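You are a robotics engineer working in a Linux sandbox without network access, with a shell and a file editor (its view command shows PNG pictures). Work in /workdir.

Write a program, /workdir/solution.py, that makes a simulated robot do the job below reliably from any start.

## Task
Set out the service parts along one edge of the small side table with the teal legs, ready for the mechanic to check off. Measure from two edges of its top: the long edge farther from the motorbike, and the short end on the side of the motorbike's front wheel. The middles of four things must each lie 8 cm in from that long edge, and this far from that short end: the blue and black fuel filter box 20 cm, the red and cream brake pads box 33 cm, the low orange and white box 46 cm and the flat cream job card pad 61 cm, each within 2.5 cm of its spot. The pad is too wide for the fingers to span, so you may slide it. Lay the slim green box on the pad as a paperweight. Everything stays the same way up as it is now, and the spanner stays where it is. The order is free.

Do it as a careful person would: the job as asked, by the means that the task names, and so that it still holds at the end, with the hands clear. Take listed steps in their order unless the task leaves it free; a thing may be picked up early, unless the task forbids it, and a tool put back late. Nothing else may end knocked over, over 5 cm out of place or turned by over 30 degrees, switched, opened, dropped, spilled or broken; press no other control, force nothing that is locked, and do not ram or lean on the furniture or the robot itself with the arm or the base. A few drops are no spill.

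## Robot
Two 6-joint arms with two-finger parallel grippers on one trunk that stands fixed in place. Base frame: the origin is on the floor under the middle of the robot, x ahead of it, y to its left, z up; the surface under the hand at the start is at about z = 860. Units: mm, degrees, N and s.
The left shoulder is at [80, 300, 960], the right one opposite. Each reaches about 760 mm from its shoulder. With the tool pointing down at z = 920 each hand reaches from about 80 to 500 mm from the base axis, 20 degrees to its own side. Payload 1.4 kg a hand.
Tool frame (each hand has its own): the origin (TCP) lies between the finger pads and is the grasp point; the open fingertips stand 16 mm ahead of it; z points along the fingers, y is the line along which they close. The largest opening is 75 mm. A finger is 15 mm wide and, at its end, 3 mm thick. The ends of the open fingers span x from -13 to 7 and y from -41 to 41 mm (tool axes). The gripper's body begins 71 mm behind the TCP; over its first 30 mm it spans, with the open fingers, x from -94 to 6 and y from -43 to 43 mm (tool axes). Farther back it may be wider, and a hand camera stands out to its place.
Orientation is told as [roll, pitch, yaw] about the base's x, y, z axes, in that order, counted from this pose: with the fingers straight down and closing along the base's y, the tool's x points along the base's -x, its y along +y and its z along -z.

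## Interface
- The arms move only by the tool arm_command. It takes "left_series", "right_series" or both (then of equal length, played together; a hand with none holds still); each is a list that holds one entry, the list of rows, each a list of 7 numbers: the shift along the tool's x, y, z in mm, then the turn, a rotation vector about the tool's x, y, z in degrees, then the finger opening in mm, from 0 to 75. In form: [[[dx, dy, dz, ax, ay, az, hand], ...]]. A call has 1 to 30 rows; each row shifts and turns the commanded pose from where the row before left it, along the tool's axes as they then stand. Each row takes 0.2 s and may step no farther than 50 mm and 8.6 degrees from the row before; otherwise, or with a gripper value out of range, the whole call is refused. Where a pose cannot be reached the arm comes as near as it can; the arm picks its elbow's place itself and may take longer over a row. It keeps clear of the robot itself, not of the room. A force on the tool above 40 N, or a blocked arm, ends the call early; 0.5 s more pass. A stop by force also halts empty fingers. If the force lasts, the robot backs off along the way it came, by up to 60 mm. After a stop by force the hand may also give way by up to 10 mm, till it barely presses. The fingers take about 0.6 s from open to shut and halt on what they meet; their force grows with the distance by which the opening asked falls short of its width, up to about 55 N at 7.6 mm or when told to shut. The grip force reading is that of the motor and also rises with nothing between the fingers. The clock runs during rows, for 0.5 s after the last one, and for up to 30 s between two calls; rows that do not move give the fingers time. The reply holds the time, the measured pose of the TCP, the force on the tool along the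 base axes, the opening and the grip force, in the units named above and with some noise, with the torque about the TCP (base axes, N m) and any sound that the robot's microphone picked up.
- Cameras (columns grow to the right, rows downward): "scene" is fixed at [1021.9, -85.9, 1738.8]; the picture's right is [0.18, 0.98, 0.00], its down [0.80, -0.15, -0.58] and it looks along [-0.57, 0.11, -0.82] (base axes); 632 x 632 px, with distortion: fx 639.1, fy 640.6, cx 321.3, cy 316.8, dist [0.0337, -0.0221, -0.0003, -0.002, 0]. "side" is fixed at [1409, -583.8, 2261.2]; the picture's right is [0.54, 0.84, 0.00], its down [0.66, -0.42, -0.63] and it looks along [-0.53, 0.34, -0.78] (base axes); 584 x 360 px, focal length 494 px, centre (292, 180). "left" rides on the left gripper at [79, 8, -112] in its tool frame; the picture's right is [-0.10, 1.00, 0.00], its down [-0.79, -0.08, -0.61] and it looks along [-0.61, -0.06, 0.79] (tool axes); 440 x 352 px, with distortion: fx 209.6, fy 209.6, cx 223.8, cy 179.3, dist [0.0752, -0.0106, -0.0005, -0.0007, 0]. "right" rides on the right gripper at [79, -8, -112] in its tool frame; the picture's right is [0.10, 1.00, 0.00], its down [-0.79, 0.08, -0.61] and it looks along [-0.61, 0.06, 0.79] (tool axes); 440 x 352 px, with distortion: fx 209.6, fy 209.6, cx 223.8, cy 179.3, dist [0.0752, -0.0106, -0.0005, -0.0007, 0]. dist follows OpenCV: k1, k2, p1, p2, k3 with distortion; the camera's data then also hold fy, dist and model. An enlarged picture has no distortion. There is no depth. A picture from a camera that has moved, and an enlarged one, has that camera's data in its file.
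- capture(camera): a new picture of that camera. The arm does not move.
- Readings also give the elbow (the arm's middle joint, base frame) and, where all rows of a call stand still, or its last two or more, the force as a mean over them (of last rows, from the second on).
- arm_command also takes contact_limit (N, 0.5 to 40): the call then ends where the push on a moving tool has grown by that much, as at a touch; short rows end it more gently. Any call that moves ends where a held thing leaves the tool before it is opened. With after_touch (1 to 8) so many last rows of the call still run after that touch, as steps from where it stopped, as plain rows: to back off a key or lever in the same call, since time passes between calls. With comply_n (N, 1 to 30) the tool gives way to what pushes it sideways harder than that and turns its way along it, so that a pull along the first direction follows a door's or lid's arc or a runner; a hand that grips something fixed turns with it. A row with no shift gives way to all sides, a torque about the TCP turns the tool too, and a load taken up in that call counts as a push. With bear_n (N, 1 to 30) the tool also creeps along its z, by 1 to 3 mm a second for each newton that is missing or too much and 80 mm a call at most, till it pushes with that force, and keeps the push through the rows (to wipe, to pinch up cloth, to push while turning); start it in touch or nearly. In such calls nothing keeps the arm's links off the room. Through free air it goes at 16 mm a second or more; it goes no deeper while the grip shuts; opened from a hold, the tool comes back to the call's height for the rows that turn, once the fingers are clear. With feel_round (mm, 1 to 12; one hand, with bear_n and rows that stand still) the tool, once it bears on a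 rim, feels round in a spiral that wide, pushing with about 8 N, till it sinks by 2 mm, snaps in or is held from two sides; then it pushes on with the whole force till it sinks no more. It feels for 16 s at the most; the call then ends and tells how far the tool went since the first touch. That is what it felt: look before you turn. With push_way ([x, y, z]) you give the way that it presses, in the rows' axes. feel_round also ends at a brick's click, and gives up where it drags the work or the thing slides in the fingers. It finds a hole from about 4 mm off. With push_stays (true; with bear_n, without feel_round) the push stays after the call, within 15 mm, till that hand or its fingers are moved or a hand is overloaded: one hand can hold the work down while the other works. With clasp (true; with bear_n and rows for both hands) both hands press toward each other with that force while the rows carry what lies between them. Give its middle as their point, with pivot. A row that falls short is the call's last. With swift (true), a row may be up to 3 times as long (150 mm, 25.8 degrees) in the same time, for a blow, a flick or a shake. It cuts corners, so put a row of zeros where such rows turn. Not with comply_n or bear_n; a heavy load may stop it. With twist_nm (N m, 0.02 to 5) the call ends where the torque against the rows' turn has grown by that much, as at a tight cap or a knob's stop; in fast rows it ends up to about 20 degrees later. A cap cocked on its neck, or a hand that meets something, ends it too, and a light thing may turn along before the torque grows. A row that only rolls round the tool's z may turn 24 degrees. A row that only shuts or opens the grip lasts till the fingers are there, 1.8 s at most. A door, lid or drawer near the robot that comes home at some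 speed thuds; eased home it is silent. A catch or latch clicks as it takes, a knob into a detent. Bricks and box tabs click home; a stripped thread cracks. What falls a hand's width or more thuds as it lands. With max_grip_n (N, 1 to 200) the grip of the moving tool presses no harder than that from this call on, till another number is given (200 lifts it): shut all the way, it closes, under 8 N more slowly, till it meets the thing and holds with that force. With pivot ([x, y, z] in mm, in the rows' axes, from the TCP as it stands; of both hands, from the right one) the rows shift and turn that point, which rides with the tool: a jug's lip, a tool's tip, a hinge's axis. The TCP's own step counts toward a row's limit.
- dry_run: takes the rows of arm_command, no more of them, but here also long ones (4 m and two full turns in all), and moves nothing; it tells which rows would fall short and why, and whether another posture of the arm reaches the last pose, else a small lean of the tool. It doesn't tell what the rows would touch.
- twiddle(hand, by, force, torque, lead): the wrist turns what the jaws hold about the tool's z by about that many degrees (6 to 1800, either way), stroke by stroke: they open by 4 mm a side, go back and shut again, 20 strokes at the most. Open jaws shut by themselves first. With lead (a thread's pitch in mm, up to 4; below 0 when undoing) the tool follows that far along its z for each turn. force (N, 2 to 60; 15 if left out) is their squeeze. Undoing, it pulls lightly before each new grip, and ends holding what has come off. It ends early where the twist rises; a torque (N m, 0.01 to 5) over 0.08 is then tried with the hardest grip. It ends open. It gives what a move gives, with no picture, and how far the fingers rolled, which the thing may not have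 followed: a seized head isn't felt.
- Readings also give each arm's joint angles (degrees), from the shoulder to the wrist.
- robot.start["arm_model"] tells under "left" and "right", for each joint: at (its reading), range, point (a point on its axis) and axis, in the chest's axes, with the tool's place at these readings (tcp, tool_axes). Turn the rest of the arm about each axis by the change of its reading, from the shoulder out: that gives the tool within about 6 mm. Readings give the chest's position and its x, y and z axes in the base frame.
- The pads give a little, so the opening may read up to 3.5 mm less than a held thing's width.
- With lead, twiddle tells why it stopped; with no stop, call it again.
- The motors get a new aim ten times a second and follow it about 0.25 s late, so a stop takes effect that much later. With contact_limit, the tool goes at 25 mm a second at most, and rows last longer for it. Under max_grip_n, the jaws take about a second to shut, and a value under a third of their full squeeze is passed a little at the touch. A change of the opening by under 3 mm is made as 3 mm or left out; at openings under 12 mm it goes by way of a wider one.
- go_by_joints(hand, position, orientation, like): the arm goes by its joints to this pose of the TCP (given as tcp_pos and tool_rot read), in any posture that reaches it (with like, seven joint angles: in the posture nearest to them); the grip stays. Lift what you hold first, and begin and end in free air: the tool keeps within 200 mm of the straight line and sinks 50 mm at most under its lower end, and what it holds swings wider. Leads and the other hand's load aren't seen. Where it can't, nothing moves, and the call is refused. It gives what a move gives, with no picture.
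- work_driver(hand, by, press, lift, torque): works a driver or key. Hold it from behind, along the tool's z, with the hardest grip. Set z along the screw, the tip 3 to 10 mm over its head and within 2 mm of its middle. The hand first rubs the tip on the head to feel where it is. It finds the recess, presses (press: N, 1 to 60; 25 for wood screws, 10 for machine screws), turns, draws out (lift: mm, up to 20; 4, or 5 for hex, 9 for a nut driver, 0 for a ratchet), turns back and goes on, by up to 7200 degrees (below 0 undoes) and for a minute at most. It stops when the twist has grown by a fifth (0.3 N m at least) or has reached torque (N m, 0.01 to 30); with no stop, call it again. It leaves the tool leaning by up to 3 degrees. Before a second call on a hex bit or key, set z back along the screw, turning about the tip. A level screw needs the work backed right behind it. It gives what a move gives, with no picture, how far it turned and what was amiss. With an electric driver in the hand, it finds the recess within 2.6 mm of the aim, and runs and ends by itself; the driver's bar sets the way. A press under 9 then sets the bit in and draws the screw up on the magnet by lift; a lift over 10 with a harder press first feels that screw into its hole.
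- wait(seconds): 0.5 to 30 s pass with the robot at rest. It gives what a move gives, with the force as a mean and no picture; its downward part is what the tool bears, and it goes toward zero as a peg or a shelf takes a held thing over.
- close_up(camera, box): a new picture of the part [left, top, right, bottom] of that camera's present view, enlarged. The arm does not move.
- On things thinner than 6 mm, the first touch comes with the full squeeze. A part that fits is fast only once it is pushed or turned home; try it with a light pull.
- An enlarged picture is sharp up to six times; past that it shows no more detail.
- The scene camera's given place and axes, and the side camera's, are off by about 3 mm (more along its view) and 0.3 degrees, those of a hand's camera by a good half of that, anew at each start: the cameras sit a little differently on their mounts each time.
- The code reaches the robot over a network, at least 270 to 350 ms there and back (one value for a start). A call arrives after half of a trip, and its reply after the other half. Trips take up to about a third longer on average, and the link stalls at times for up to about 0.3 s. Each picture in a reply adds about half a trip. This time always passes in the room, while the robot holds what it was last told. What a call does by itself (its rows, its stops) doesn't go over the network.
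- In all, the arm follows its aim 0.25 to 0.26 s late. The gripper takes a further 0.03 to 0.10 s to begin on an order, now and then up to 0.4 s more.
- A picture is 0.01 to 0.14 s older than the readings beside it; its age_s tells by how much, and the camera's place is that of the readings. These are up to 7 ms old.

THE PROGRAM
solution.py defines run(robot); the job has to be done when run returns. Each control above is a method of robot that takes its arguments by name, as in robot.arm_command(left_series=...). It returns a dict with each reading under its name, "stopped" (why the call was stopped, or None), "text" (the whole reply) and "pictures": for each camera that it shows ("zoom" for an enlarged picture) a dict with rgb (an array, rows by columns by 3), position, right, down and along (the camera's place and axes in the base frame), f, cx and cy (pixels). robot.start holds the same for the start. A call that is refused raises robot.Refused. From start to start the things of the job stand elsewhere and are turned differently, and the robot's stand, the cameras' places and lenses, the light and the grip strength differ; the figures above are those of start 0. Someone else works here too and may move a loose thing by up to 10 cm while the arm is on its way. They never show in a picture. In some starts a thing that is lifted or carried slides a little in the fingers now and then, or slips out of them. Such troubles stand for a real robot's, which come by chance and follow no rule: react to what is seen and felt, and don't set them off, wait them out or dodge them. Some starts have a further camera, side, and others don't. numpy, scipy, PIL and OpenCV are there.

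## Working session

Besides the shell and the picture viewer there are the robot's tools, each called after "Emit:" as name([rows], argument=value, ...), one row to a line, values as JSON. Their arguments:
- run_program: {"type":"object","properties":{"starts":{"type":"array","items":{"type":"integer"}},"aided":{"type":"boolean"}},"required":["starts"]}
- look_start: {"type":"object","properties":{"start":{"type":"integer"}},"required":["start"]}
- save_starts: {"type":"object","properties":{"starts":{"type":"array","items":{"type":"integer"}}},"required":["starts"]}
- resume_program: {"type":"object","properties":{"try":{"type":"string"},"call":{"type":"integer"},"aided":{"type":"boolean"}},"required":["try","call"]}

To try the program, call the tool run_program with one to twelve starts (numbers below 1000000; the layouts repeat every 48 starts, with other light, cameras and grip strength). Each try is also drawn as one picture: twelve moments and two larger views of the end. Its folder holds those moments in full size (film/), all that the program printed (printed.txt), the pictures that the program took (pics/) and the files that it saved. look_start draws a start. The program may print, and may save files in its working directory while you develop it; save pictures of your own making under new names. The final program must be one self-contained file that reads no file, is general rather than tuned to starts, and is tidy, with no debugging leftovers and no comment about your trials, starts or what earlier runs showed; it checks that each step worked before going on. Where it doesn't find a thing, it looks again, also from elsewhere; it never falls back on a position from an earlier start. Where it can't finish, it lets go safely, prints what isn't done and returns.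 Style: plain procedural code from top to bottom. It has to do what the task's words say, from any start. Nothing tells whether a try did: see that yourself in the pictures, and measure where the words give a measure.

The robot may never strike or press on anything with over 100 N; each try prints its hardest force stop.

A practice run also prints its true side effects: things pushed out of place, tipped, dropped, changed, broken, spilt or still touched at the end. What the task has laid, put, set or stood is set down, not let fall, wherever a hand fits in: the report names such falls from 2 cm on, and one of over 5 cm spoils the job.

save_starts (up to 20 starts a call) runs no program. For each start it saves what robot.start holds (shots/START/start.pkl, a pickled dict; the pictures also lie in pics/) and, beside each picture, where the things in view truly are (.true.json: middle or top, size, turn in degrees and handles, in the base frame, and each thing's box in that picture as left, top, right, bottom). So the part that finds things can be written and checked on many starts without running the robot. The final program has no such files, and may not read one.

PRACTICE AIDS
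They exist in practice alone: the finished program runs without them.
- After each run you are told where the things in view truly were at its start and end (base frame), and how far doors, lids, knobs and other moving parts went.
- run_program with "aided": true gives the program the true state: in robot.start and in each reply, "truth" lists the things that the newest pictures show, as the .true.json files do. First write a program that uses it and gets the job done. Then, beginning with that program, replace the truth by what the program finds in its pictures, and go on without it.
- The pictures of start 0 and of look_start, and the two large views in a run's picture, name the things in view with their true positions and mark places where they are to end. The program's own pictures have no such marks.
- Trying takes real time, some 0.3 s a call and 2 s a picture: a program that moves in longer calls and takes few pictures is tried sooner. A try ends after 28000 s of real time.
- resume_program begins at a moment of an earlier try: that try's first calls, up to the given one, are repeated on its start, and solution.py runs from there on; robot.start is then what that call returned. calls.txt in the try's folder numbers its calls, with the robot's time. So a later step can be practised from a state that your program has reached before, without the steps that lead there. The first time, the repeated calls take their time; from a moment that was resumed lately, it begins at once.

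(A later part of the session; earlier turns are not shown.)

```bash
cd /workdir && cat src/4_plan.py
```

```text
# ---------------------------------------------------------------- planning one move
#
# A hold is a way to take a thing: its kind ("grip", "press" or "hook"), the tool's pose in the thing's own
# axes, the opening of the fingers, the way in from above ("away"), and the thing's pose once it is held.

def make_hold(kind, p, axes, gap, taken, cost):
    away = .6 * UP - axes[:, 2]
    return {"kind": kind, "p": p, "axes": axes, "gap": gap, "away": away / np.linalg.norm(away),
            "taken": taken, "cost": cost}


def grips(name, pose):
    """Holds across a box's width. Where the hand comes askew, the closing fingers turn the box."""
    length, width, height = SIZE[name]
    twists = np.linspace(-1, 1, 2 * round(TWIST[name] / 9) + 1) * TWIST[name]
    backs = (0, .15, .28, .36, .44)[:5 if width < 40 else 3]
    for heading, lean, back, twist in product((0, 180), (0, 15, 30, 42, 52, 62, 70), backs, twists):
        ahead = spin(heading)[:, 0]
        p = -back * length * ahead + UP * max(23 - height / 2, height / 2 - 22)
        # The open fingers are centred on the stretch of the box that lies between them.
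        middle = p + ahead * (22 - min((.5 - back) * length, 18 + lean / 2)) / 2
        taken = np.append(to_world(pose, middle) - spin(pose[3] + twist) @ middle, pose[3] + twist)
        for gap in {OPEN, min(OPEN, width + 28)}:
            cost = (lean / 45) ** 2 + (twist / 14) ** 2 + 40 * back ** 2 + (OPEN - gap) / 20
            yield make_hold("grip", p, tool_axes(heading, lean), gap, taken, cost)


def presses(pose):
    """Holds with the fingertips on the pad, to slide it. They only get a purchase where the hand is near upright."""
    for heading, lean, back in product(range(0, 360, 15), (0, 15, 30), (0, 25)):
        axes = tool_axes(heading, lean)
        tip = SIZE["pad"][2] / 2 * UP - back * spin(heading)[:, 0]
        p = tip - axes @ [FINGER_X * (lean > 0), 0, FINGER[0, 0]]
        yield make_hold("press", p, axes, 56, pose, (lean / 30) ** 2 + back / 6)


def hooks(name, pose):
    """Holds with the fingers hooked over a box's far side, to pull it nearer."""
    length, width, height = SIZE[name]
    for heading, lean, depth in product((90, 270), (30, 42, 47, 52, 57), (10, 15)):
        axes, ahead = tool_axes(heading, lean), spin(heading)[:, 0]
        tip = (width / 2 + 9 + depth * np.tan(np.radians(lean))) * ahead + (height / 2 - depth) * UP
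        p = tip - axes @ [FINGER_X, 0, FINGER[0, 0]]
        yield make_hold("hook", p, axes, length - 32, pose, (lean / 35) ** 2 + (15 - depth) / 3)


def tool_at(hold, poses, away=0):
    frames = spin(poses[..., 3])
    return poses[..., :3] + frames @ (hold["p"] + away * hold["away"]), frames @ hold["axes"]


def hover_at(arm, hold, poses):
    """The tool's pose over the thing, drawn toward the shoulder: a little, and more where the arm is stretched."""
    p, axes = tool_at(hold, poses, 110)
    out = (p - [60, 300 * arm["side"], 0]) * [1, 1, 0]
    out /= np.linalg.norm(out, axis=-1, keepdims=True)
    elbow = joints_for(arm["side"], p - 20 * out, axes)[..., 2:3]
    return p - (20 + 35 * ramp(elbow, 55, 20)) * out, axes


def hand_points(arm, hold, gap, away=0):
    """Points of the hand, in the held thing's axes."""
    return np.concatenate(hand_parts(arm["side"], gap)) @ hold["axes"].T + hold["p"] + away * hold["away"]


def rim_points(name):
    square = CUBE[[0, 2, 6, 4, 0]] * SIZE[name]
    return np.linspace(square[:-1], square[1:], 9, endpoint=False).reshape(-1, 3)


def spread(points, poses):
    return points @ np.swapaxes(spin(poses[:, 3]), 1, 2) + poses[:, None, :3]


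def room(world, skip, clouds):
    """How close each cloud of points comes to a thing, counted up to 50 mm."""
    least, low, high = np.full(len(clouds), 50.0), clouds.min(1), clouds.max(1)
    for name in world:
        if name not in ("table", *skip):
            box = corners(name, world[name])
            near = ((low < box.max(0) + 50) & (high > box.min(0) - 50)).all(1)
            least[near] = np.minimum(least[near], box_distance(name, world[name], clouds[near]).min(1))
    return least


def free_room(world, name, reserved, poses):
    """How close a thing at each of these poses comes to another, or to a reserved (name, pose) of another."""
    rims = spread(rim_points(name), poses)
    return np.min([room(world, [name], rims)] + [room({other: pose}, [name], rims) for other, pose in reserved], 0)


def crowding(gaps, least=4):
    return np.where(gaps > least, 3 * ramp(gaps, 35, 0) ** 2 + 12 * ramp(gaps, 14, 0) ** 2, np.inf)


def strain(arm, p, axes):
    """Cost of tool poses for the arm's joints; endless where they are out of range."""
    q = joints_for(arm["side"], p - arm["shift"], axes) - arm["offsets"]
    margin = np.minimum(q - JOINT_RANGE[:, 0], JOINT_RANGE[:, 1] - q)
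    return np.where(margin.min(-1) > 0, 3 * (ramp(margin, EASY_MARGIN, 0) ** 2).sum(-1), np.inf)


def reach_costs(arm, hold, poses):
    """Cost for the joints of reaching down to the thing at each of these poses."""
    return (strain(arm, *tool_at(hold, poses)) + .2 * strain(arm, *tool_at(hold, poses, CLEAR))
            + .2 * strain(arm, *hover_at(arm, hold, poses)))


def visit_costs(arm, world, name, hold, poses):
    """Cost of the open hand's way in to, or out from, the thing at each of these poses."""
    cost = reach_costs(arm, hold, poses)
    ok = np.isfinite(cost)
    if ok.any():
        points = np.concatenate([hand_points(arm, hold, hold["gap"], away) for away in (0, 20, CLEAR, 85)])
        skip = [name, "pad"] if poses[0, 2] > TOP + SIZE[name][2] / 2 + 1 else [name]
        cost[ok] += crowding(room(world, skip, spread(points[points[:, 2] < 100], poses[ok])))
    return cost


def fits(arm, name, pose, hold):
    """Whether the hand stays clear of the table and, on its way in, of the thing itself."""
    points = np.concatenate([hand_points(arm, hold, hold["gap"], away) for away in (0, 12, 25, 45)])
    points = to_world(hold["taken"], points)
    above = points[:, 2] - TOP
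    tips = np.linalg.norm(points - tool_at(hold, hold["taken"])[0], axis=1) < 50
    gaps = box_distance(name, pose, points)
    return above.min() > 6 and gaps[~tips].min() > 4 and (hold["kind"] == "press" or gaps[tips].min() > 4)


def carry_costs(arm, world, name, hold, poses, least):
    """Cost per mm of moving the held thing through each of these poses."""
    cost = 1 + strain(arm, *tool_at(hold, poses))
    cost[edge_room(world["table"], poses[:, :3]) < min(45, edge_room(world["table"], hold["taken"][:3]) - 8)] = np.inf
    if hold["kind"] == "press":
        cost[np.abs(wrap(poses[:, 3] - hold["taken"][3])) > 1] = np.inf
    ok = np.isfinite(cost)
    points = hand_points(arm, hold, SIZE[name][1] if hold["kind"] == "grip" else hold["gap"])
    points = np.concatenate([rim_points(name), points[points[:, 2] < 100]])
    cost[ok] += 2 * crowding(room(world, [name], spread(points, poses[ok])), least)
    return cost


def line(start, end, step):
    """Poses from start to end, at most step apart; a degree counts as a mm and a half."""
    way = end - start
    way[3] = wrap(way[3])
    length = np.linalg.norm(way * [1, 1, 1, 1.5])
    return start + np.linspace(0, 1, int(length / step) + 2)[:, None] * way, length


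def find_route(arm, world, name, hold, goals, goal_costs, lift):
    """The cheapest way of the held thing to one of the goals: its cost, its corners in the air, and that goal."""
    start = hold["taken"].copy()
    if hold["kind"] == "grip":
        start[2] = TOP + SIZE[name][2] / 2 + lift + (SIZE["pad"][2] if name == "green" else 0)
    table, least = world["table"], min(4, room(world, [name], spread(rim_points(name), start[None]))[0] - 2)

    def cost_along(a, b):
        poses, length = line(a, b, 6)
        return carry_costs(arm, world, name, hold, poses, least).mean() * (length + 1)

    def node_of(poses):
        local = to_local(table, poses[..., :3])
        cells = np.round(np.stack([local[..., 0] + 390, local[..., 1] + 195, poses[..., 3] - start[3]]) / 15)
        return np.ravel_multi_index(cells.astype(int), nodes.shape, mode="wrap")

    a, b, yaw = np.meshgrid(np.arange(-390, 391, 15), np.arange(-195, 196, 15), np.arange(0, 360, 15), indexing="ij")
    nodes = np.arange(a.size).reshape(a.shape)
    grid = np.column_stack([to_world(table, np.stack([a, b, 0 * a], -1).reshape(-1, 3)), start[3] + yaw.ravel()])
    grid[:, 2] = start[2]
    grid[node_of(start)] = start
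    cost = carry_costs(arm, world, name, hold, grid, least)
    steps = [step for step in product((-1, 0, 1), repeat=3) if step > (0, 0, 0)]
    first = np.tile(nodes.ravel(), len(steps))
    second = np.concatenate([np.roll(nodes, step, (0, 1, 2)).ravel() for step in steps])
    weights = (cost[first] + cost[second]) / 2 * np.repeat(np.linalg.norm(steps * np.array([15, 15, 22]), axis=1), a.size)
    ok = np.isfinite(weights)
    graph = coo_matrix((weights[ok], (first[ok], second[ok])), (a.size, a.size)).tocsr()
    spent, before = dijkstra(graph, False, node_of(start), True)
    totals = spent[node_of(goals)] / 200 + goal_costs
    best = totals.argmin()
    if not np.isfinite(totals[best]):
        return None
    trail, node = [np.array([*goals[best, :2], start[2], goals[best, 3]])], before[node_of(goals[best])]
    while node >= 0 and before[node] >= 0:
        trail, node = [grid[node]] + trail, before[node]
    trail = [start] + trail
    spent = np.cumsum([0] + [min(cost_along(*pair), 1e4) for pair in zip(trail, trail[1:])])
    kept = [0]
    while kept[-1] < len(trail) - 1:
        i = kept[-1]
        kept.append(next((k for k in range(len(trail) - 1, i + 1, -1)
                          if cost_along(trail[i], trail[k]) < 1.03 * (spent[k] - spent[i])), i + 1))
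    return totals[best], [trail[k] for k in kept], goals[best]


def lookout(arm, pose):
    """Joint angles that hold the hand high, with its camera on this place."""
    way = pose[:2] - [60, 300 * arm["side"]]
    heading, reach = np.degrees(np.arctan2(way[1], way[0])), np.clip(np.linalg.norm(way) - 70, 260, 465)
    p = np.array([60, 300 * arm["side"], TOP + 145]) + reach * spin(heading)[:, 0]
    return joints_for(arm["side"], p, tool_axes(heading, np.interp(reach, [330, 465], [5, 24])))


def hover_joints(arm, hold, pose):
    p, axes = hover_at(arm, hold, pose)
    return joints_for(arm["side"], p - arm["shift"], axes)


def can_swoop(arm, world, hold, pose):
    """Whether the hand can go by its joints between the lookout and its place over the thing."""
    p, axes = links_at(arm["side"], np.linspace(lookout(arm, pose), hover_joints(arm, hold, pose), 12))[:2]
    points = np.concatenate(hand_parts(arm["side"], hold["gap"]))
    return room(world, [], points @ np.swapaxes(axes, 1, 2) + p[:, None]).min() > 12


def times_failed(arm, p, axes):
    """How often this arm has failed to take a thing with its tool near this pose."""
    return sum(np.linalg.norm(p - old_p) < 20 and np.linalg.norm(rotvec_of(axes @ old_axes.T)) < 14
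               for old_p, old_axes in arm["failed"])


def plan_move(arms, world, name, goals, goal_costs, lift):
    """The best move of a thing to one of the goals, by either arm, or None."""
    pose, options = world[name], []
    goal_costs = goal_costs + crowding(room(world, [name, "pad"] if name == "green" and goals[0, 2] > TOP + 20 else [name],
                                            spread(rim_points(name), goals)))
    goals, goal_costs = goals[np.isfinite(goal_costs)], goal_costs[np.isfinite(goal_costs)]
    if not len(goals):
        return None
    for arm, hold in product(arms, list(presses(pose) if name == "pad" else grips(name, pose))):
        cost = hold["cost"] + visit_costs(arm, world, name, hold, hold["taken"][None])[0]
        if np.isfinite(cost) and fits(arm, name, pose, hold):
            cost += 3 * times_failed(arm, *tool_at(hold, hold["taken"]))
            if hold["taken"][3] != pose[3]:
                cost += crowding(room(world, [name], spread(rim_points(name), line(pose, hold["taken"], 10)[0][1:]))).max()
            easiest = (goal_costs + strain(arm, *tool_at(hold, goals))).min()
            options.append((cost + easiest, cost, arm, hold))
    best, tries = None, 0
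    for least, cost, arm, hold in sorted(options, key=lambda option: option[0]):
        if not np.isfinite(least) or tries == 14 or best and (least + 2 > best["cost"] or tries > 5):
            break
        ends = goal_costs + visit_costs(arm, world, name, hold, goals)
        if not np.isfinite(ends).any() or not can_swoop(arm, world, hold, hold["taken"]):
            continue
        tries += 1
        route = find_route(arm, world, name, hold, goals, ends, lift)
        if route and can_swoop(arm, {**world, name: route[2]}, hold, route[2]):
            if not best or cost + route[0] < best["cost"]:
                best = {"name": name, "arm": arm, "hold": hold, "cost": cost + route[0], "route": route[1], "goal": route[2]}
    return best


def grip_costs(arms, name, pose):
    """A function that gives the cost of the easiest grip of this box at other poses, other things aside."""
    holds = [hold for hold in grips(name, pose) if hold["gap"] == OPEN and fits(arms[0], name, pose, hold)]
    return lambda poses: np.min([hold["cost"] + reach_costs(arm, hold, poses + hold["taken"] - pose)
                                 for arm, hold in product(arms, holds)], 0)


def plan_pull(arms, world, name, reserved):
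    """The best pull of a box that is hard to grip, along an arc, to where that is easy; or None."""
    pose, best = world[name], None
    to_grip = grip_costs(arms, name, pose)
    if to_grip(pose) < PULL_FROM[name]:
        return None
    for arm, hold in product(arms, list(hooks(name, pose))):
        cost = hold["cost"] + visit_costs(arm, world, name, hold, pose[None])[0]
        if not (np.isfinite(cost) and fits(arm, name, pose, hold) and can_swoop(arm, world, hold, pose)):
            continue
        cost += 3 * times_failed(arm, *tool_at(hold, pose))
        back = -10 * hold["axes"][:, 2] * [1, 1, 0] / np.linalg.norm(hold["axes"][:2, 2])
        for bend in (0, -1, 1, -2, 2):
            yaws = bend * np.maximum(np.arange(-3.0, 19), 0)
            steps = spin(pose[3] + yaws) @ back
            poses = pose + np.column_stack([np.cumsum(steps, 0) - steps, yaws])
            gaps = free_room(world, name, reserved, poses)
            totals = (cost + abs(bend) / 2 + np.cumsum(carry_costs(arm, world, name, hold, poses, 2)) / 20
                      + visit_costs(arm, world, name, hold, poses) + np.minimum(to_grip(poses), 25) + 12 * ramp(gaps, 35, 5))
            end = 5 + totals[5:].argmin()
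            if totals[end] < (best["cost"] if best else np.inf):
                best = {"name": name, "arm": arm, "hold": hold, "cost": totals[end],
                        "route": list(poses[:end + 1]), "goal": poses[end]}
    return best


# ---------------------------------------------------------------- choosing the next move

def spot_of(world, spots, name):
    return world["pad"][:2] if name == "green" else spots[name]


def still_to_do(world, spots, moved):
    """The things that are off their spots. The aim is eased for those that have been moved thrice."""
    todo = []
    for name in ORDER:
        within = 18 if name == "green" else 10 if moved[name] < 3 else 16
        if (name not in world or name == "green" and "pad" in todo
                or np.linalg.norm(world[name][:2] - spot_of(world, spots, name)) > within):
            todo.append(name)
    return todo


def final_poses(world, spots, name):
    """A thing's poses on its spot, and their costs; a box is best set square to the table."""
    yaws = np.arange(0.0, 360, 15) + world["table"][3] if name != "pad" else world["pad"][3:]
    z = TOP + SIZE[name][2] / 2 + SIZE["pad"][2] * (name == "green")
    poses = np.array([[*spot_of(world, spots, name), z, yaw] for yaw in yaws])
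    return poses, (np.abs(wrap(yaws - world["table"][3], 90)) > 7) * 2.5


def kept_free(world, spots, name):
    """Poses that a thing is yet to take: on its spot and, for the pad, all the way there."""
    pose = np.array([*spots[name], TOP + SIZE[name][2] / 2, world[name][3]])
    if name == "pad":
        return line(world[name], pose, 25)[0]
    return pose + np.outer([0, 45, 90, 135], [0, 0, 0, 1])


def in_the_way(world, name, poses, other):
    """Whether another thing stands where this one would be at these poses."""
    return room({other: world[other]}, [], spread(rim_points(name), poses)).min() < 10


def spare_poses(world, name, reserved):
    """Poses where a thing is in nobody's way, and their costs."""
    yaws = world["pad"][3:] if name == "pad" else world["table"][3] + np.arange(0, 360, 45)
    a, b, yaw = np.meshgrid(np.arange(-330, 331, 30), np.arange(-135, 136, 30), yaws)
    poses = np.column_stack([to_world(world["table"], np.stack([a, b, 0 * a], -1).reshape(-1, 3)), yaw.ravel()])
    poses[:, 2] = TOP + SIZE[name][2] / 2
    gaps = free_room(world, name, reserved, poses)
    poses, gaps = poses[gaps > 22], gaps[gaps > 22]
    return poses, (50 - gaps) / 10 + 2 * np.abs(np.cos(np.radians(poses[:, 3] - world["table"][3])))


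def direct_move(arms, world, spots, todo, lift):
    """The first easy move of a thing straight to its spot, or else the least hard one, or None."""
    moves = []
    for name in todo:
        goals, costs = final_poses(world, spots, name)
        if name != "pad" and "pad" in todo:
            if name == "green" or in_the_way({name: goals[0]}, "pad", kept_free(world, spots, "pad"), name):
                continue
        move = plan_move(arms, world, name, goals, costs, lift)
        if move and move["cost"] < 9:
            return move
        moves += [move] if move else []
    return min(moves, key=lambda move: move["cost"], default=None)


def clearing_move(arms, world, spots, todo, reserved, lift):
    """A move that clears the way for a thing, or brings it nearer to its spot, or None."""
    for name in todo:
        blockers = [other for other in todo if other not in (name, "pad") and name != "green"
                    and in_the_way(world, name, kept_free(world, spots, name), other)]
        for mover in blockers or [name]:
            poses, costs = spare_poses(world, mover, reserved)
            spot = spots["pad" if mover == "green" else mover]
            distances = np.linalg.norm(poses[:, :2] - spot, axis=1)
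            ok = distances < (np.inf if blockers else np.linalg.norm(world[mover][:2] - spot) - 60)
            move = ok.any() and plan_move(arms, world, mover, poses[ok], costs[ok] + distances[ok] / 40, lift)
            if move:
                return move
    return None


def choose_move(arms, world, spots, todo):
    """The next move. A box that is hard to grip is pulled nearer as soon as there is good room for that."""
    reserved = [(name, pose) for name in todo if name != "green" for pose in kept_free(world, spots, name)]
    pulls = [move for name in todo if name in PULL_FROM and (move := plan_pull(arms, world, name, reserved))]
    pull = min(pulls, key=lambda move: move["cost"], default=None)
    if pull and pull["cost"] < 12:
        return pull
    for lift in (LIFT, 45, 105):
        move = direct_move(arms, world, spots, todo, lift) or pull or clearing_move(arms, world, spots, todo, reserved, lift)
        if move:
            return move
    return None
```

```bash
cd /workdir && cat src/5_job.py; cat src/9_debug.py; cat dev/build.sh dev/ed.py dev/s.sh
```

```text
# ---------------------------------------------------------------- making a move

def withdraw(arm):
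    """Takes the open hand up from wherever it is, and parks it."""
    p, axes = true_pose(arm)
    if p[2] < TOP + 125:
        away = .6 * UP - axes[:, 2]
        first = p + min(CLEAR, TOP + 125 - p[2]) * away / np.linalg.norm(away)
        out, across = spin(true_joints(arm)[0]).T[:2]
        back, lean = np.array(list(product((0, 30, 60, 100, 140), (0, 8, 16)))).T
        ends = np.array([*first[:2], TOP + 135]) - back[:, None] * out, turn(-lean[:, None] * across) @ axes
        best = (strain(arm, *ends) + back / 50 + lean / 20).argmin()
        go(arm, [(first, axes)] * bool(np.isfinite(strain(arm, first, axes))) + [(ends[0][best], ends[1][best])], SLOW + 6)
    go_by_joints(arm, [parked(arm["side"])])


def let_go(arm):
    """Sets down what the hand still holds, opens it and parks it."""
    for _ in range(3):
        try:
            if arm["holding"] and arm["width"] > 15:
                arm["holding"] = False
                touch_down(arm, max(true_pose(arm)[0][2] - arm["held at"] - 12, 0))
            arm["holding"] = False
            set_fingers(arm, OPEN)
            withdraw(arm)
            return
        except (Trouble, arm["robot"].Refused) as trouble:
            print(trouble)


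def check_unmoved(arms, cameras, world, but=None):
    for camera, shift in list(cameras.items())[:1]:
        for name in gone(room_view(arms, camera, shift), world, [name for name in TITLE if name in world and name != but]):
            raise Trouble(f"the {TITLE[name]} is not where it was")


def aim(world, move):
    """The pose at which to take the thing, as the hand's camera sees it now."""
    arm, name, hold = move["arm"], move["name"], move["hold"]
    seen = look_by_hand(arm, world, name)[1][name]
    middle = to_world(seen, to_local(world[name], hold["taken"][:3]))
    taken = np.append(middle, hold["taken"][3] + seen[3] - world[name][3])
    if not np.isfinite(strain(arm, *tool_at(hold, taken))):
        raise Trouble(f"the {TITLE[name]} is out of reach that way")
    return taken


def approach(arms, cameras, world, move):
    """Brings the hand to just over the thing, aiming by its camera. Gives the pose at which to take the thing."""
    arm, name, hold = move["arm"], move["name"], move["hold"]
    arm["gap"] = OPEN
    go_by_joints(arm, [lookout(arm, world[name])])
    look_by_hand(arm, world, name)
    go_by_joints(arm, [hover_joints(arm, hold, hold["taken"])])
    check_unmoved(arms, cameras, world)
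    go(arm, [tool_at(hold, aim(world, move), CLEAR)], SLOW)
    taken = aim(world, move)
    arm["gap"] = hold["gap"]
    go(arm, [tool_at(hold, taken, CLEAR)], SLOW)
    settle(arm, *tool_at(hold, taken, CLEAR), 2)
    return taken


def route_poses(move, start):
    corners_ = [np.array([*start[:2], move["route"][0][2], start[3]])] + move["route"][1:]
    poses = np.vstack([corners_[0], *(line(a, b, 12)[0][1:] for a, b in zip(corners_, corners_[1:]))])
    return list(zip(*tool_at(move["hold"], poses)))


def leave(arm, hold, pose):
    go(arm, [tool_at(hold, pose, 20), tool_at(hold, pose, CLEAR), hover_at(arm, hold, pose)], SLOW)
    arm["gap"] = OPEN
    go_by_joints(arm, [lookout(arm, pose), parked(arm["side"])])


def slide_thing(arms, cameras, world, move):
    arm, hold, goal = move["arm"], move["hold"], move["goal"]
    taken = approach(arms, cameras, world, move)
    nudge(arm, tool_at(hold, taken, 18)[0] - tool_at(hold, taken, CLEAR)[0])
    if settle(arm, *tool_at(hold, taken, 14), 2.5) > 8:
        raise Trouble(f"the hand can't get to the {TITLE[move['name']]}")
    touch_down(arm, 14 * hold["away"][2])
    taken = aim(world, move)
    move["hold"] = hold = {**hold, "p": to_local(taken, true_pose(arm)[0])}
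    debug('   pressed at', hold["p"]); debug_truth(arm, move["name"], taken)  # DEBUG
    follow(arm, route_poses(move, taken), True)
    settle(arm, *tool_at(hold, goal), 2.5, (1, 1, 0))
    debug_truth(arm, move["name"], goal)  # DEBUG
    relax(arm)
    leave(arm, hold, goal)


def pull_thing(arms, cameras, world, move):
    arm, name, hold, goal = move["arm"], move["name"], move["hold"], move["goal"]
    taken = approach(arms, cameras, world, move)
    nudge(arm, tool_at(hold, taken, 6)[0] - tool_at(hold, taken, CLEAR)[0])
    if settle(arm, *tool_at(hold, taken), 2) > 7:
        raise Trouble(f"the hand can't get down behind the {TITLE[name]}")
    debug_truth(arm, name, taken)  # DEBUG
    follow(arm, route_poses(move, taken), False)
    debug_truth(arm, name, goal)  # DEBUG
    relax(arm)
    leave(arm, hold, goal)


def carry_thing(arms, cameras, world, move):
    arm, name, hold, goal = move["arm"], move["name"], move["hold"], move["goal"]
    taken = approach(arms, cameras, world, move)
    nudge(arm, tool_at(hold, taken, 6)[0] - tool_at(hold, taken, CLEAR)[0])
    miss = settle(arm, *tool_at(hold, taken), 2)
    if miss > 7:
        raise Trouble(f"the hand can't get down round the {TITLE[name]}")
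    arm["held at"] = true_pose(arm)[0][2]
    set_fingers(arm, 0, max_grip_n=GRIP)
    debug('   grip', round(miss, 1), arm["width"], arm["reply"][arm["hand"] + "_grip_force"], true_pose(arm)[0] - tool_at(hold, taken)[0]); debug_truth(arm, name, taken)  # DEBUG
    if not -6 < arm["width"] - SIZE[name][1] < 8:
        raise Trouble(f"the fingers missed the {TITLE[name]}")
    check_unmoved(arms, cameras, world, name)
    arm["holding"] = True
    move["hold"] = hold = {**hold, "p": to_local(taken, true_pose(arm)[0]) * [1, 0, 1]}
    lifted = np.array([*taken[:2], move["route"][0][2], taken[3]])
    nudge(arm, lifted[:3] - taken[:3] + 4 * UP)
    settle(arm, *tool_at(hold, lifted), 4)
    debug_truth(arm, name, lifted)  # DEBUG
    follow(arm, route_poses(move, taken), False)
    settle(arm, *tool_at(hold, move["route"][-1]), 2.5)
    debug_truth(arm, name, move["route"][-1])  # DEBUG
    if arm["width"] < SIZE[name][1] - 8:
        raise Trouble(f"the {TITLE[name]} slipped out")
    touch_down(arm, true_pose(arm)[0][2] - tool_at(hold, goal)[0][2])
    arm["holding"] = False
    set_fingers(arm, hold["gap"])
    debug_truth(arm, name, goal)  # DEBUG
    leave(arm, hold, goal)


# ---------------------------------------------------------------- looking the table over

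def find_spots(arms, table):
    """Looks across the table for the motorbike, and measures the four spots off from the edges that it tells."""
    along, across = spin(table[3]).T[:2]
    for sign, arm in product((1, -1), sorted(arms, key=lambda arm: abs(table[1] - 300 * arm["side"]))):
        normal, shoulder = sign * across, np.array([60, 300 * arm["side"], 0])
        if normal[0] < -.3:
            continue
        way = table[:3] + 800 * normal - shoulder
        heading = np.degrees(np.arctan2(way[1], way[0]))
        p = shoulder + 450 * spin(heading)[:, 0] + (TOP + 320) * UP
        go_by_joints(arm, [joints_for(arm["side"], p, tool_axes(heading, 56))])
        front = bike_front(hand_view(arm), table, normal, along)
        go_by_joints(arm, [parked(arm["side"])])
        if front:
            corner = table[:3] + front * along * SIZE["table"][0] / 2 - normal * SIZE["table"][1] / 2
            return {name: (corner + FROM_EDGE * normal - far * front * along)[:2] for name, far in FROM_END.items()}
    return None


def survey(arms, cameras, table):
    """Finds the things: with the fixed cameras, and with the hands' where those don't show them."""
    world = {"table": table}
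    for camera, shift in cameras.items():
        missing = [name for name in TITLE if name not in world]
        if missing:
            view = room_view(arms, camera, shift)
            world = find_things(view, world, missing)
            debug_view(view, world, camera)  # DEBUG
            if "spanner" not in world and (spanner := find_spanner(view, world)) is not None:
                world["spanner"] = spanner
    for along, across in product((-130, 130, -290, 290), (0,)):
        missing = [name for name in TITLE if name not in world]
        if missing:
            place = to_world(table, np.array([along, across, 0]))
            arm = min(arms, key=lambda arm: abs(place[1] - 300 * arm["side"]))
            go_by_joints(arm, [lookout(arm, place) + [0, -12, 5, 7, 0, 0]])
            view = look_by_hand(arm, world)[0]
            world = find_things(view, world, missing)
            debug_view(view, world, 'hand')  # DEBUG
            go_by_joints(arm, [parked(arm["side"])])
    return world


def do_job(robot, arms):
    """Gives what isn't done."""
    for arm in arms:
        find_mount(arm)
        withdraw(arm)
    names = ["scene", "side"] if "side" in robot.start["pictures"] else ["scene"]
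    for _ in range(3):
        views = [room_view(arms, camera) for camera in names]
        if (table := find_table(views)) is not None:
            break
    else:
        return ["the table was not found; nothing was moved"]
    cameras = {camera: shift for camera, view in zip(names, views) if (shift := camera_shift(view, table)) is not None}
    spots = find_spots(arms, table)
    debug('table', table, cameras, spots)  # DEBUG
    if not spots:
        return ["the motorbike was not found; nothing was moved"]
    moved = dict.fromkeys(TITLE, 0)
    for _ in range(DBG.get("rounds", 24)):
        world = survey(arms, cameras, table)
        debug_world(robot, world, spots)  # DEBUG
        todo = still_to_do(world, spots, moved)
        move = choose_move(arms, world, spots, [name for name in todo if name in world and (name != "green" or "pad" in world)])
        if not move:
            break
        debug_move(move, world)  # DEBUG
        try:
            make = {"grip": carry_thing, "press": slide_thing, "hook": pull_thing}[move["hold"]["kind"]]
            make(arms, cameras, world, move)
            moved[move["name"]] += 1
        except (Trouble, robot.Refused) as trouble:
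            print(f"Trying again: {trouble}")
            debug(move["arm"]["reply"]["text"]); debug_truth(move["arm"], move["name"], world[move["name"]])  # DEBUG
            move["arm"]["failed"].append(tool_at(move["hold"], move["hold"]["taken"]))
            let_go(move["arm"])
    return [f"the {TITLE[name]} is not in its place" for name in todo]


def run(robot):
    arms = [new_arm(robot, hand) for hand in SIDE]
    try:
        undone = do_job(robot, arms)
    except (Trouble, robot.Refused) as trouble:
        undone = [f"the job was broken off: {trouble}"]
        for arm in arms:
            let_go(arm)
    print("Not done: " + "; ".join(undone) if undone else "All parts are set out.")


import pickle, time
np.set_printoptions(precision=1,suppress=True,linewidth=200,legacy='1.25')
NAMES={'side table top':'table','fuel filter box':'fuel','brake pads box':'brake','jet kit box':'jet','job card pad':'pad','spark plug box':'green','12 mm spanner':'spanner'}
DBG={'n':0,'on':False}
def debug(*a):
    if DBG.get('print'): print(*a)
    if DBG['on']:
        with open('log.txt','a') as f: print(*a,file=f)
def truth_world(TT):
    W={}
    for t in TT:
        n=t['name']
        if n not in NAMES: continue
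        if 'centre' in t: W[NAMES[n]]=np.array([*t['centre'][:2],t['foot_top_z'][0]+SIZE[NAMES[n]][2]/2,t['yaw'],t['foot_top_z'][1]-t['foot_top_z'][0]-SIZE[NAMES[n]][2]])
    return W
def debug_view(v,W,tag):
    if not DBG['on']: return
    im=np.clip(np.exp(v['log'])-12,0,255).astype(np.uint8)
    cv2.drawContours(im,cv2.findContours(v['free'].astype(np.uint8),cv2.RETR_LIST,cv2.CHAIN_APPROX_NONE)[0],-1,(0,255,255),1)
    for n in W:
        for u in project(v,edge_points(v,W,n)[0])[0]: cv2.circle(im,tuple(np.round(u).astype(int).tolist()),1,(255,0,255),-1)
    DBG['n']+=1; cv2.imwrite(f"v{DBG['n']:02d}_{tag}.jpg",im[...,::-1])
def debug_look(arm,view,seen,quality,shift,expected,sizes):
    if not DBG['on']: return
    debug_view(view,seen,arm['hand']); sh=colours(view,seen)
    debug('   look',DBG['n'],shift,'chi',round(shift@np.linalg.inv(expected)@shift,1),'table',round(quality['table'],2),{n:(round(shown_share(view,seen,n),2),round(likeness(view,sh,seen,n),2),round(quality[n],2)) for n in sizes})
def debug_truth(arm,name,pose):
    if DBG['on'] and 'truth' in arm['robot'].start:
        W=truth_world(arm['robot'].capture(camera='scene')['truth'])
        if name in W:
            e=W[name]-[*pose,0]; e[3]=wrap(e[3],180); debug('      truth-plan',name,e,'width',arm['width'])
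def debug_world(robot,world,spots):
    debug('world',{n:p[[0,1,3]].round() for n,p in world.items() if n!='table'},'off',{n:round(np.linalg.norm(world[n][:2]-spots[n])) for n in spots if n in world})
    if 'truth' in robot.start:
        T=truth_world(robot.capture(camera='scene')['truth']); debug('   seen-truth',{n:np.append((world[n]-T[n][:4])[:2],wrap(world[n][3]-T[n][3],180)).round() for n in T if n in world}, 'tipped',[n for n in T if abs(T[n][4])>4])
def debug_move(m,world):
    h=m['hold']; n=m['name']
    debug('MOVE',n,h['kind'],m['arm']['hand'],'lean',np.degrees(np.arccos(-h['axes'][2,2])).round(),'twist',(h['taken'][3]-world[n][3]).round(),'p',h['p'],'gap',h['gap'],'cost',round(m['cost'],1),'route',[r.round().tolist() for r in m['route']],'t',m['arm']['reply']['time_s'])
def debug_bike(*a):
    if DBG['on']: pickle.dump(a,open('bike2.pkl','wb'))
_run=run
def run(robot):
    DBG['on']=True
    _run(robot)
#!/bin/bash
# usage: build.sh [extra files]
cd /workdir; cat src/[0-9]_*.py "$@" > solution.py; python3 -m py_compile solution.py && wc -l solution.py
def sub(f,a,b,n=1):
    f='/workdir/src/'+f; s=open(f).read(); assert s.count(a)>=1,(f,a); open(f,'w').write(s.replace(a,b) if n==0 else s.replace(a,b,n))
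def between(f,a,b,new):
    f='/workdir/src/'+f; s=open(f).read(); i=s.index(a); j=s.index(b,i+1) if b else len(s); open(f,'w').write(s[:i]+new+s[j:])
#!/bin/bash
cd /workdir/runs
for d in $1*; do echo "== $d $(grep ^bike $d/log.txt | awk '{printf "%d %d", $2,$5}') $(grep -E '^MOVE' $d/log.txt | awk '{printf "| %s %s %s l%d t%d ", $2,$3,substr($4,1,1),$6,$8}')"; done
```

View /workdir/viz/a.png

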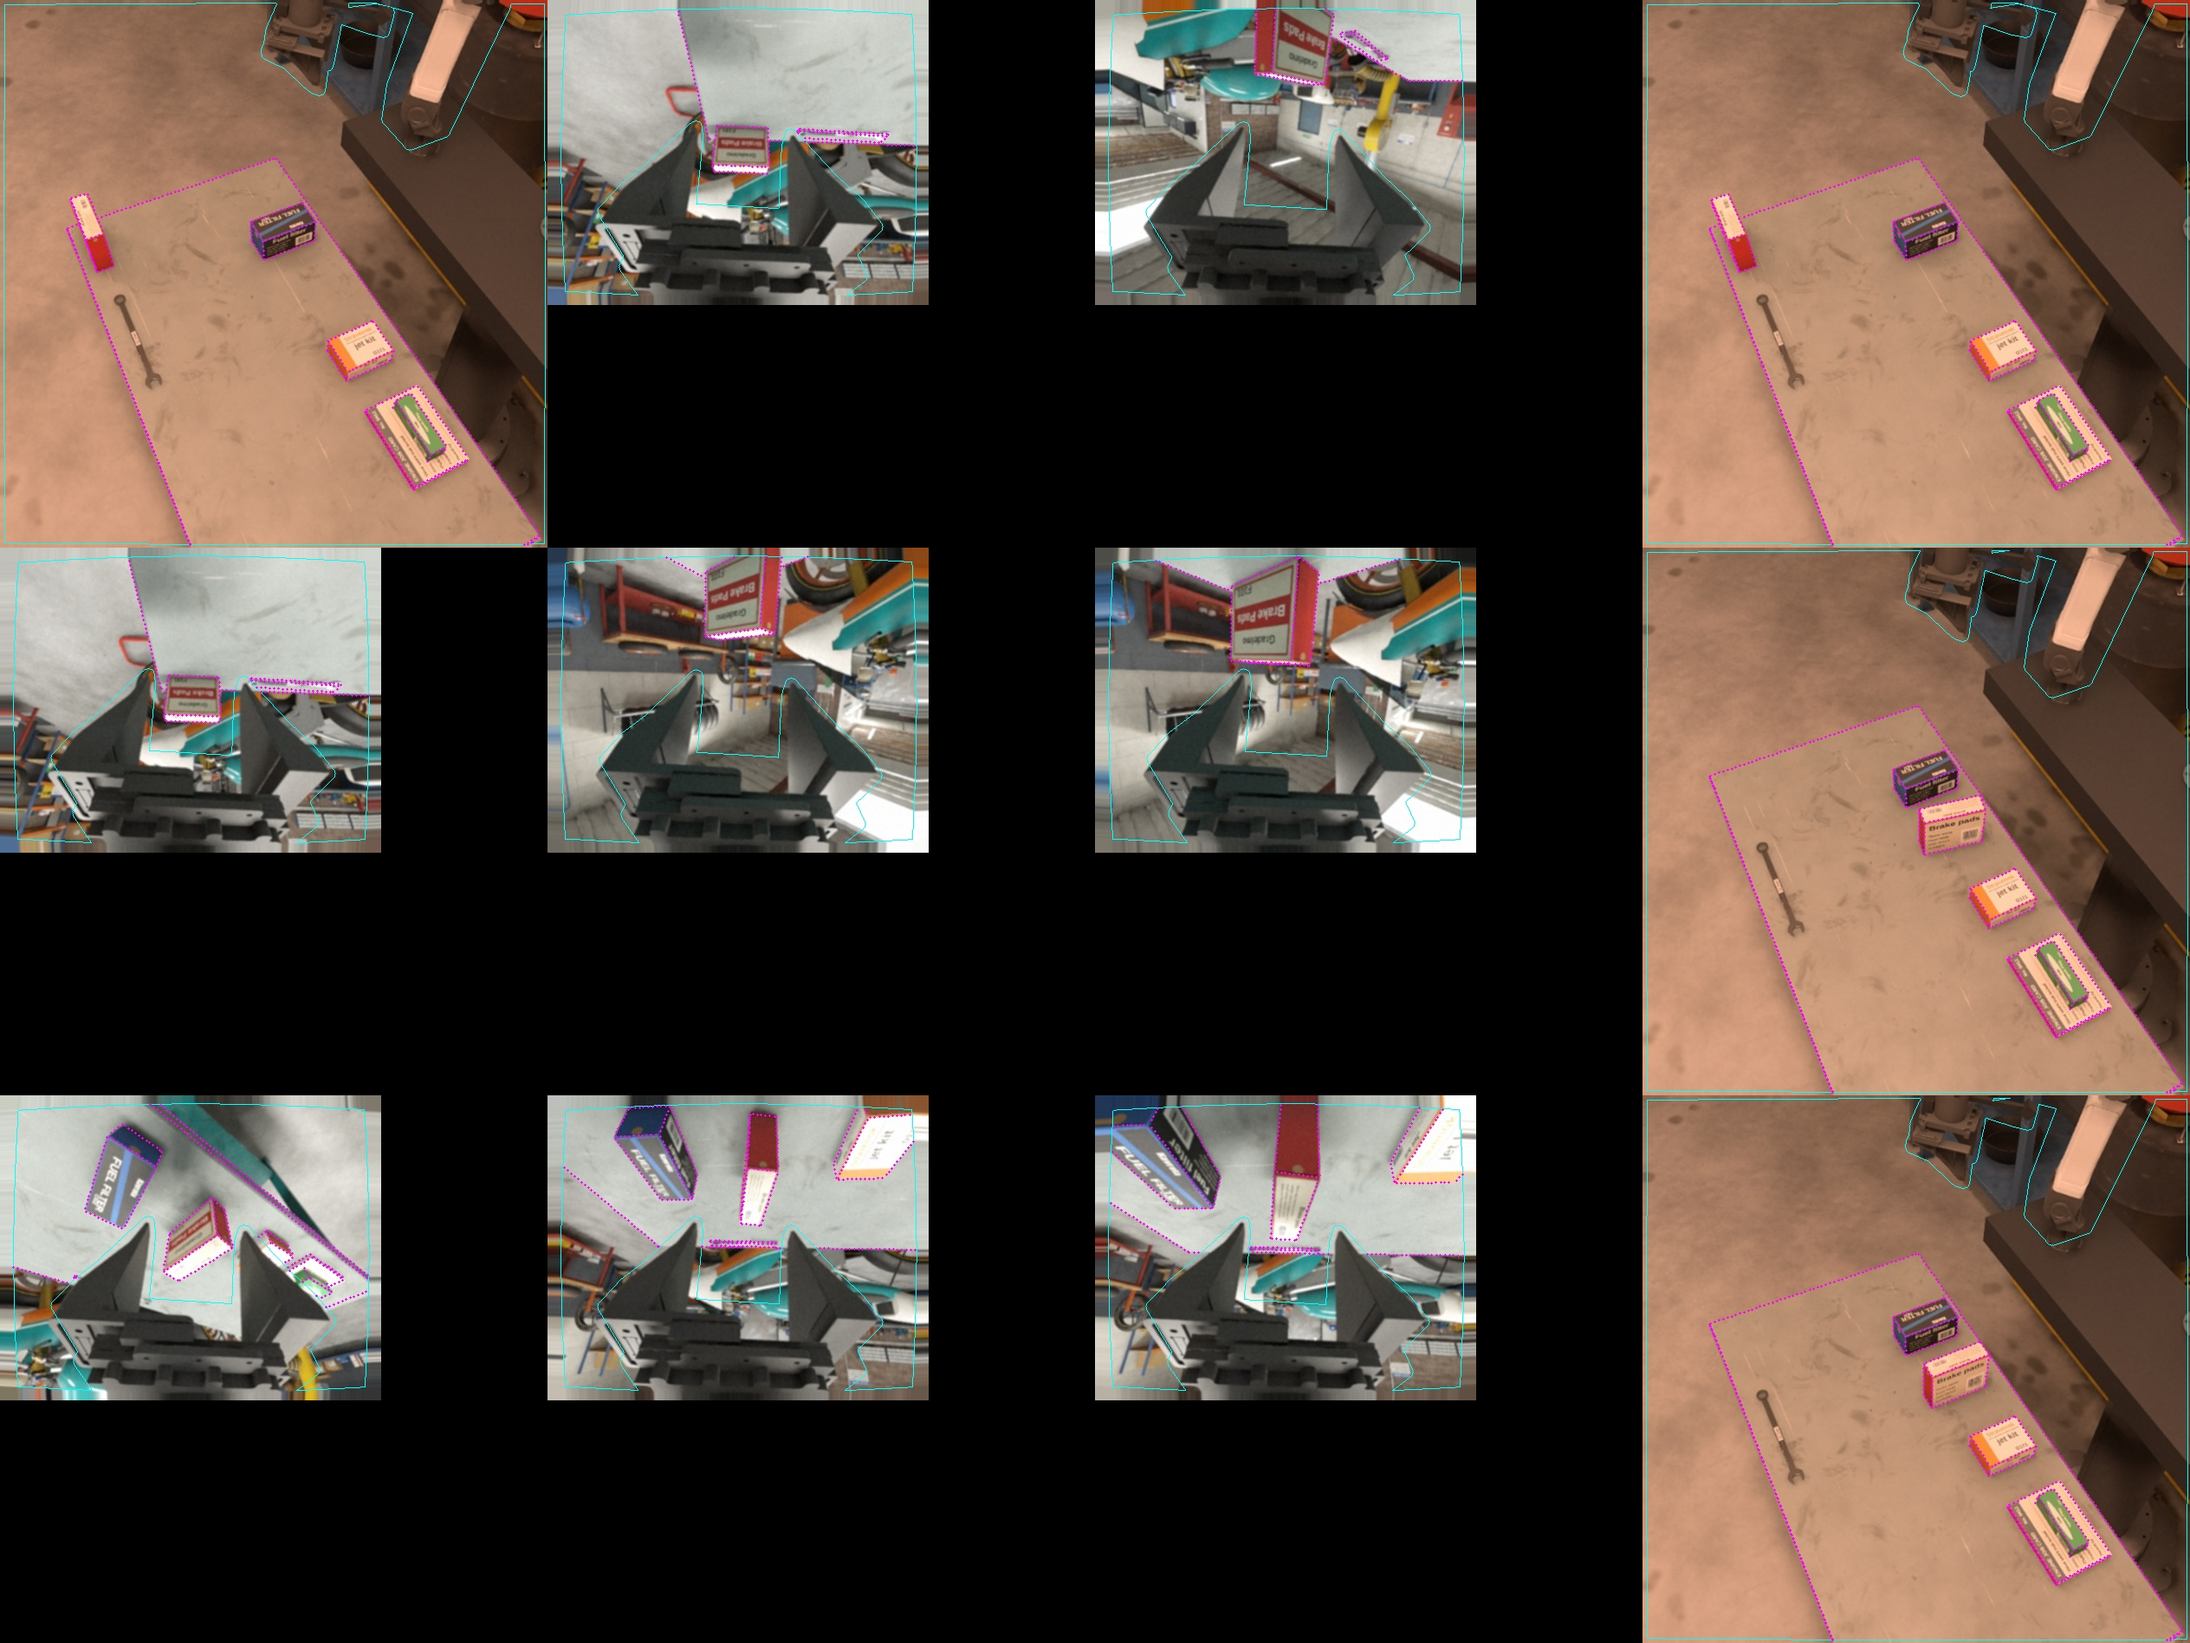

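```bash
cd /workdir && grep -vE "^   find|^(left|right|chest|time)" runs/015_start33/log.txt | sed -E "s/array//g; s/'//g" | cut -c1-220 | tail -60; tail -30 runs/015_start33/calls.txt | cut -c1-200
```

```text
      truth-plan jet [-1.3  9.2 -6.  -0.1  2. ] width 59.5
   down 4.7 [-1.7  1.4 -0.4]
   down 4.6 [0.3 0.3 3.5]
      truth-plan jet [ 1.7  7.2  0.  -0.1  0. ] width 74.6
world {green: ([395., 197.,  90.]), fuel: ([ 486., -263.,   -0.]), pad: ([399., 200.,  91.]), brake: ([ 709., -338.,   89.]), jet: ([404.,  50.,   1.]), spanner: ([ 708., -134.,   88.])} off {fuel: 92, brake: 394, jet: 4
MOVE fuel grip right lean 15.0 twist 0.0 p [0. 0. 3.] gap 75.0 cost 0.6 route [[486.0, -263.0, 905.0, -0.0], [409.0, -212.0, 905.0, 360.0]] t 174.5
   look 24 [-0.8 -1.1 -0.3  3.4 -6.   2.5] chi 5.4 table 0.8 {fuel: (1.04, 1.27, 0.74), brake: (0.27, 0.27, 0.96)}
   look 25 [-0.2  0.3 -0.2  4.3 -1.   1.7] chi 3.6 table 0.78 {fuel: (1.03, 1.45, 0.45), brake: (0.53, 0.08, 0.94)}
      truth-plan fuel [4.4 9.  0.  0.3 0. ] width 74.9
world {green: ([395., 197.,  90.]), fuel: ([ 486., -263.,   -0.]), pad: ([399., 200.,  91.]), brake: ([ 711., -338.,   91.]), jet: ([404.,  50.,   1.]), spanner: ([ 708., -134.,   88.])} off {fuel: 92, brake: 396, jet: 4
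MOVE fuel grip right lean 30.0 twist 0.0 p [0. 0. 3.] gap 75.0 cost 0.9 route [[486.0, -263.0, 905.0, -0.0], [409.0, -212.0, 905.0, 360.0]] t 314.8
   look 27 [ 0.2 -0.1 -0.1 -2.6 -4.8  2.6] chi 0.2 table 0.74 {fuel: (1.03, 1.24, 0.75), brake: (0.21, 0.36, 0.95)}
   look 28 [ 0.1 -0.   0.   2.   0.4 -1.4] chi 0.6 table 0.61 {fuel: (1.03, 1.53, 0.62), brake: (0.55, 0.08, 0.79)}
   look 29 [ 0.2 -0.  -0.  -3.   1.2 -1. ] chi 1.2 table 0.59 {fuel: (1.02, 2.04, 0.9), brake: (0.46, 0.11, 0.69)}
   grip 1.5 49.6 31.9 [-0.4 -0.4 -2.3]
      truth-plan fuel [3.9 8.3 0.  0.5 0. ] width 49.6
      truth-plan fuel [ 2.9  8.3 -4.   0.5  2. ] width 49.6
      truth-plan fuel [ 2.5  8.2  0.  -0.1  2. ] width 49.6
   down 2.3 [-3.9 -2.6  0.7]
   down -0.7 [-3.  -1.6  1.7]
   down -0.8 [-3.  -1.5  5.6]
      truth-plan fuel [ 4.5  8.2  0.  -0.1  0. ] width 74.6
world {green: ([395., 197.,  90.]), fuel: ([ 408., -212.,    0.]), pad: ([399., 200.,  91.]), brake: ([ 709., -338.,   89.]), jet: ([404.,  50.,   1.]), spanner: ([ 708., -134.,   88.])} off {fuel: 1, brake: 395, jet: 4,
MOVE brake grip right lean 70.0 twist 45.0 p [44.  -0.  20.5] gap 75.0 cost 24.3 route [[734.0, -328.0, 922.0, 134.0], [444.0, -87.0, 922.0, 179.0], [408.0, -82.0, 922.0, 180.0]] t 363.7
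   look 31 [ 0.2  0.2  0.1  1.3 -3.3 -0.9] chi 1.4 table 0.83 {brake: (1.02, 0.18, 0.88)}
   look 32 [ 0.5 -0.7  0.1 -0.5  3.3 -1.4] chi 1.5 table 0.0 {brake: (0.78, -0.05, 0.7)}
      truth-plan brake [ 3.4 10.1  0.   1.2  0. ] width 74.6
world {green: ([395., 197.,  90.]), fuel: ([ 408., -212.,    0.]), pad: ([399., 200.,  91.]), brake: ([ 709., -338.,   89.]), jet: ([404.,  50.,   1.]), spanner: ([ 708., -134.,   88.])} off {fuel: 1, brake: 394, jet: 4,
MOVE brake grip right lean 70.0 twist -45.0 p [-44.    0.   20.5] gap 75.0 cost 25.4 route [[734.0, -349.0, 922.0, 44.0], [670.0, -267.0, 922.0, 329.0], [595.0, -192.0, 922.0, 329.0], [408.0, -82.0, 922.0, 360.0]] t 388.
   look 34 [ 0.7  0.5  0.1  0.1 -6.1  1.6] chi 0.8 table 0.84 {brake: (1.03, 0.17, 0.9)}
   look 35 [-0.1  0.7  0.5 -1.3  2.5 -1.7] chi 1.8 table 0.99 {brake: (0.79, 0.11, 0.81)}
      truth-plan brake [ 3.4 10.1  0.   1.2  0. ] width 74.6
world {green: ([395., 197.,  90.]), fuel: ([ 408., -212.,    1.]), pad: ([399., 200.,  91.]), brake: ([ 711., -338.,   91.]), jet: ([404.,  50.,   1.]), spanner: ([ 708., -134.,   88.])} off {fuel: 1, brake: 396, jet: 4,
MOVE brake grip right lean 62.0 twist 45.0 p [44.  -0.  20.5] gap 75.0 cost 26.4 route [[736.0, -327.0, 922.0, 136.0], [504.0, -147.0, 922.0, 166.0], [408.0, -82.0, 922.0, 180.0]] t 411.3
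   look 37 [ 0.4  0.4  0.1  1.9 -5.1  1.1] chi 0.7 table 0.85 {brake: (1.03, 0.19, 0.9)}
   look 38 [ 1.1 -0.9  0.3 -0.4  1.7 -1.7] chi 3.1 table 0.38 {brake: (0.96, 0.23, 0.75)}
   look 39 [ 0.4 -0.9  0.6 -3.4  5.5 -2.5] chi 4.8 table 0.94 {brake: (1.03, 0.31, 0.83)}
   grip 1.9 31.4 32.0 [ 1.1 -0.8  5.3]
      truth-plan brake [  1.9  -8.    0.  -17.8   0. ] width 31.4
      truth-plan brake [  1.9  -8.   -4.  -14.8   2. ] width 31.0
      truth-plan brake [ 14.6  -3.8  -5.  -10.1   3. ] width 30.1
   down 2.5 [-4.1 -2.2 -3.4]
   down 1.0 [-3.4 -1.6 -0.9]
   down 0.3 [-1.9 -0.3  2.4]
      truth-plan brake [ 17.6  -0.8   0.  -11.1   0. ] width 74.9
world {green: ([395., 197.,  90.]), fuel: ([ 407., -212.,    0.]), pad: ([399., 200.,  91.]), brake: ([421., -91., 170.]), jet: ([404.,  50.,   1.]), spanner: ([ 708., -134.,   88.])} off {fuel: 1, brake: 15, jet: 4, pad
MOVE brake grip right lean 30.0 twist 0.0 p [ 0.   0.  20.5] gap 75.0 cost 0.6 route [[421.0, -91.0, 922.0, 170.0], [408.0, -82.0, 922.0, 180.0]] t 483.8
   look 41 [ 0.3 -0.4 -0.4 -4.7 -1.4 -0.4] chi 3.6 table 0.68 {green: (0.89, 0.89, 0.81), fuel: (1.03, 0.84, 0.79), pad: (0.45, 0.8, 0.71), brake: (1.02, 0.98, 0.84), jet: (0.33, 0.99, 0.86)}
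   look 42 [-0.4  0.4 -0.1 -3.9  0.9  2.9] chi 3.8 table 0.68 {fuel: (1.02, 1.12, 0.85), brake: (1.05, 1.52, 0.71), jet: (0.8, 1.0, 0.73)}
   look 43 [-0.3  0.2  0.  -1.2  2.1  0.8] chi 1.0 table 0.85 {fuel: (0.78, 0.94, 0.67), brake: (0.98, 1.43, 0.87), jet: (0.41, 0.91, 0.73)}
   grip 1.7 29.1 32.5 [-1.   0.6 -2.2]
      truth-plan brake [4.6 6.9 0.  0.  0. ] width 29.1
      truth-plan brake [ 2.6  5.9 -4.   0.   2. ] width 29.1
      truth-plan brake [ 13.6   5.2 -20.   -0.1   1. ] width 29.4
   down 23.6 [22.3 -0.6 53.7]
   down 23.3 [22.2 -0.7 57.4]
stops so far: 1, the hardest at 40 N
stopped in row 1 (right hand): the force on the tool passed its limit at 40 N (the readings are from after the stop); the commanded pose is now the measured one
      truth-plan brake [ 1.5 14.3  0.  10.   0. ] width 74.9
world {green: ([395., 197.,  90.]), fuel: ([ 408., -212.,    0.]), pad: ([399., 200.,  91.]), brake: ([416., -84.,   1.]), jet: ([404.,  50.,   1.]), spanner: ([ 708., -134.,   88.])} off {fuel: 1, brake: 8, jet: 4, pad:
258 500.4 s capture
259 501.1 s capture
260 503.5 s arm_command
261 503.9 s capture
262 505.4 s arm_command
263 506.5 s arm_command
264 508.2 s arm_command
265 509.2 s arm_command
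266 512.3 s arm_command
267 512.7 s capture
268 513.3 s capture
269 514.9 s arm_command
270 516.2 s arm_command
271 516.5 s capture
272 518.9 s arm_command
273 520.1 s arm_command
274 521.2 s arm_command
275 522.3 s arm_command
276 523.4 s arm_command
277 524.4 s arm_command
278 524.8 s capture
279 526.2 s arm_command
280 527.3 s arm_command
281 528.4 s arm_command
282 529.7 s arm_command
283 530.1 s capture
284 531.7 s arm_command
285 533.8 s arm_command
286 539.3 s arm_command
287 539.6 s capture
```

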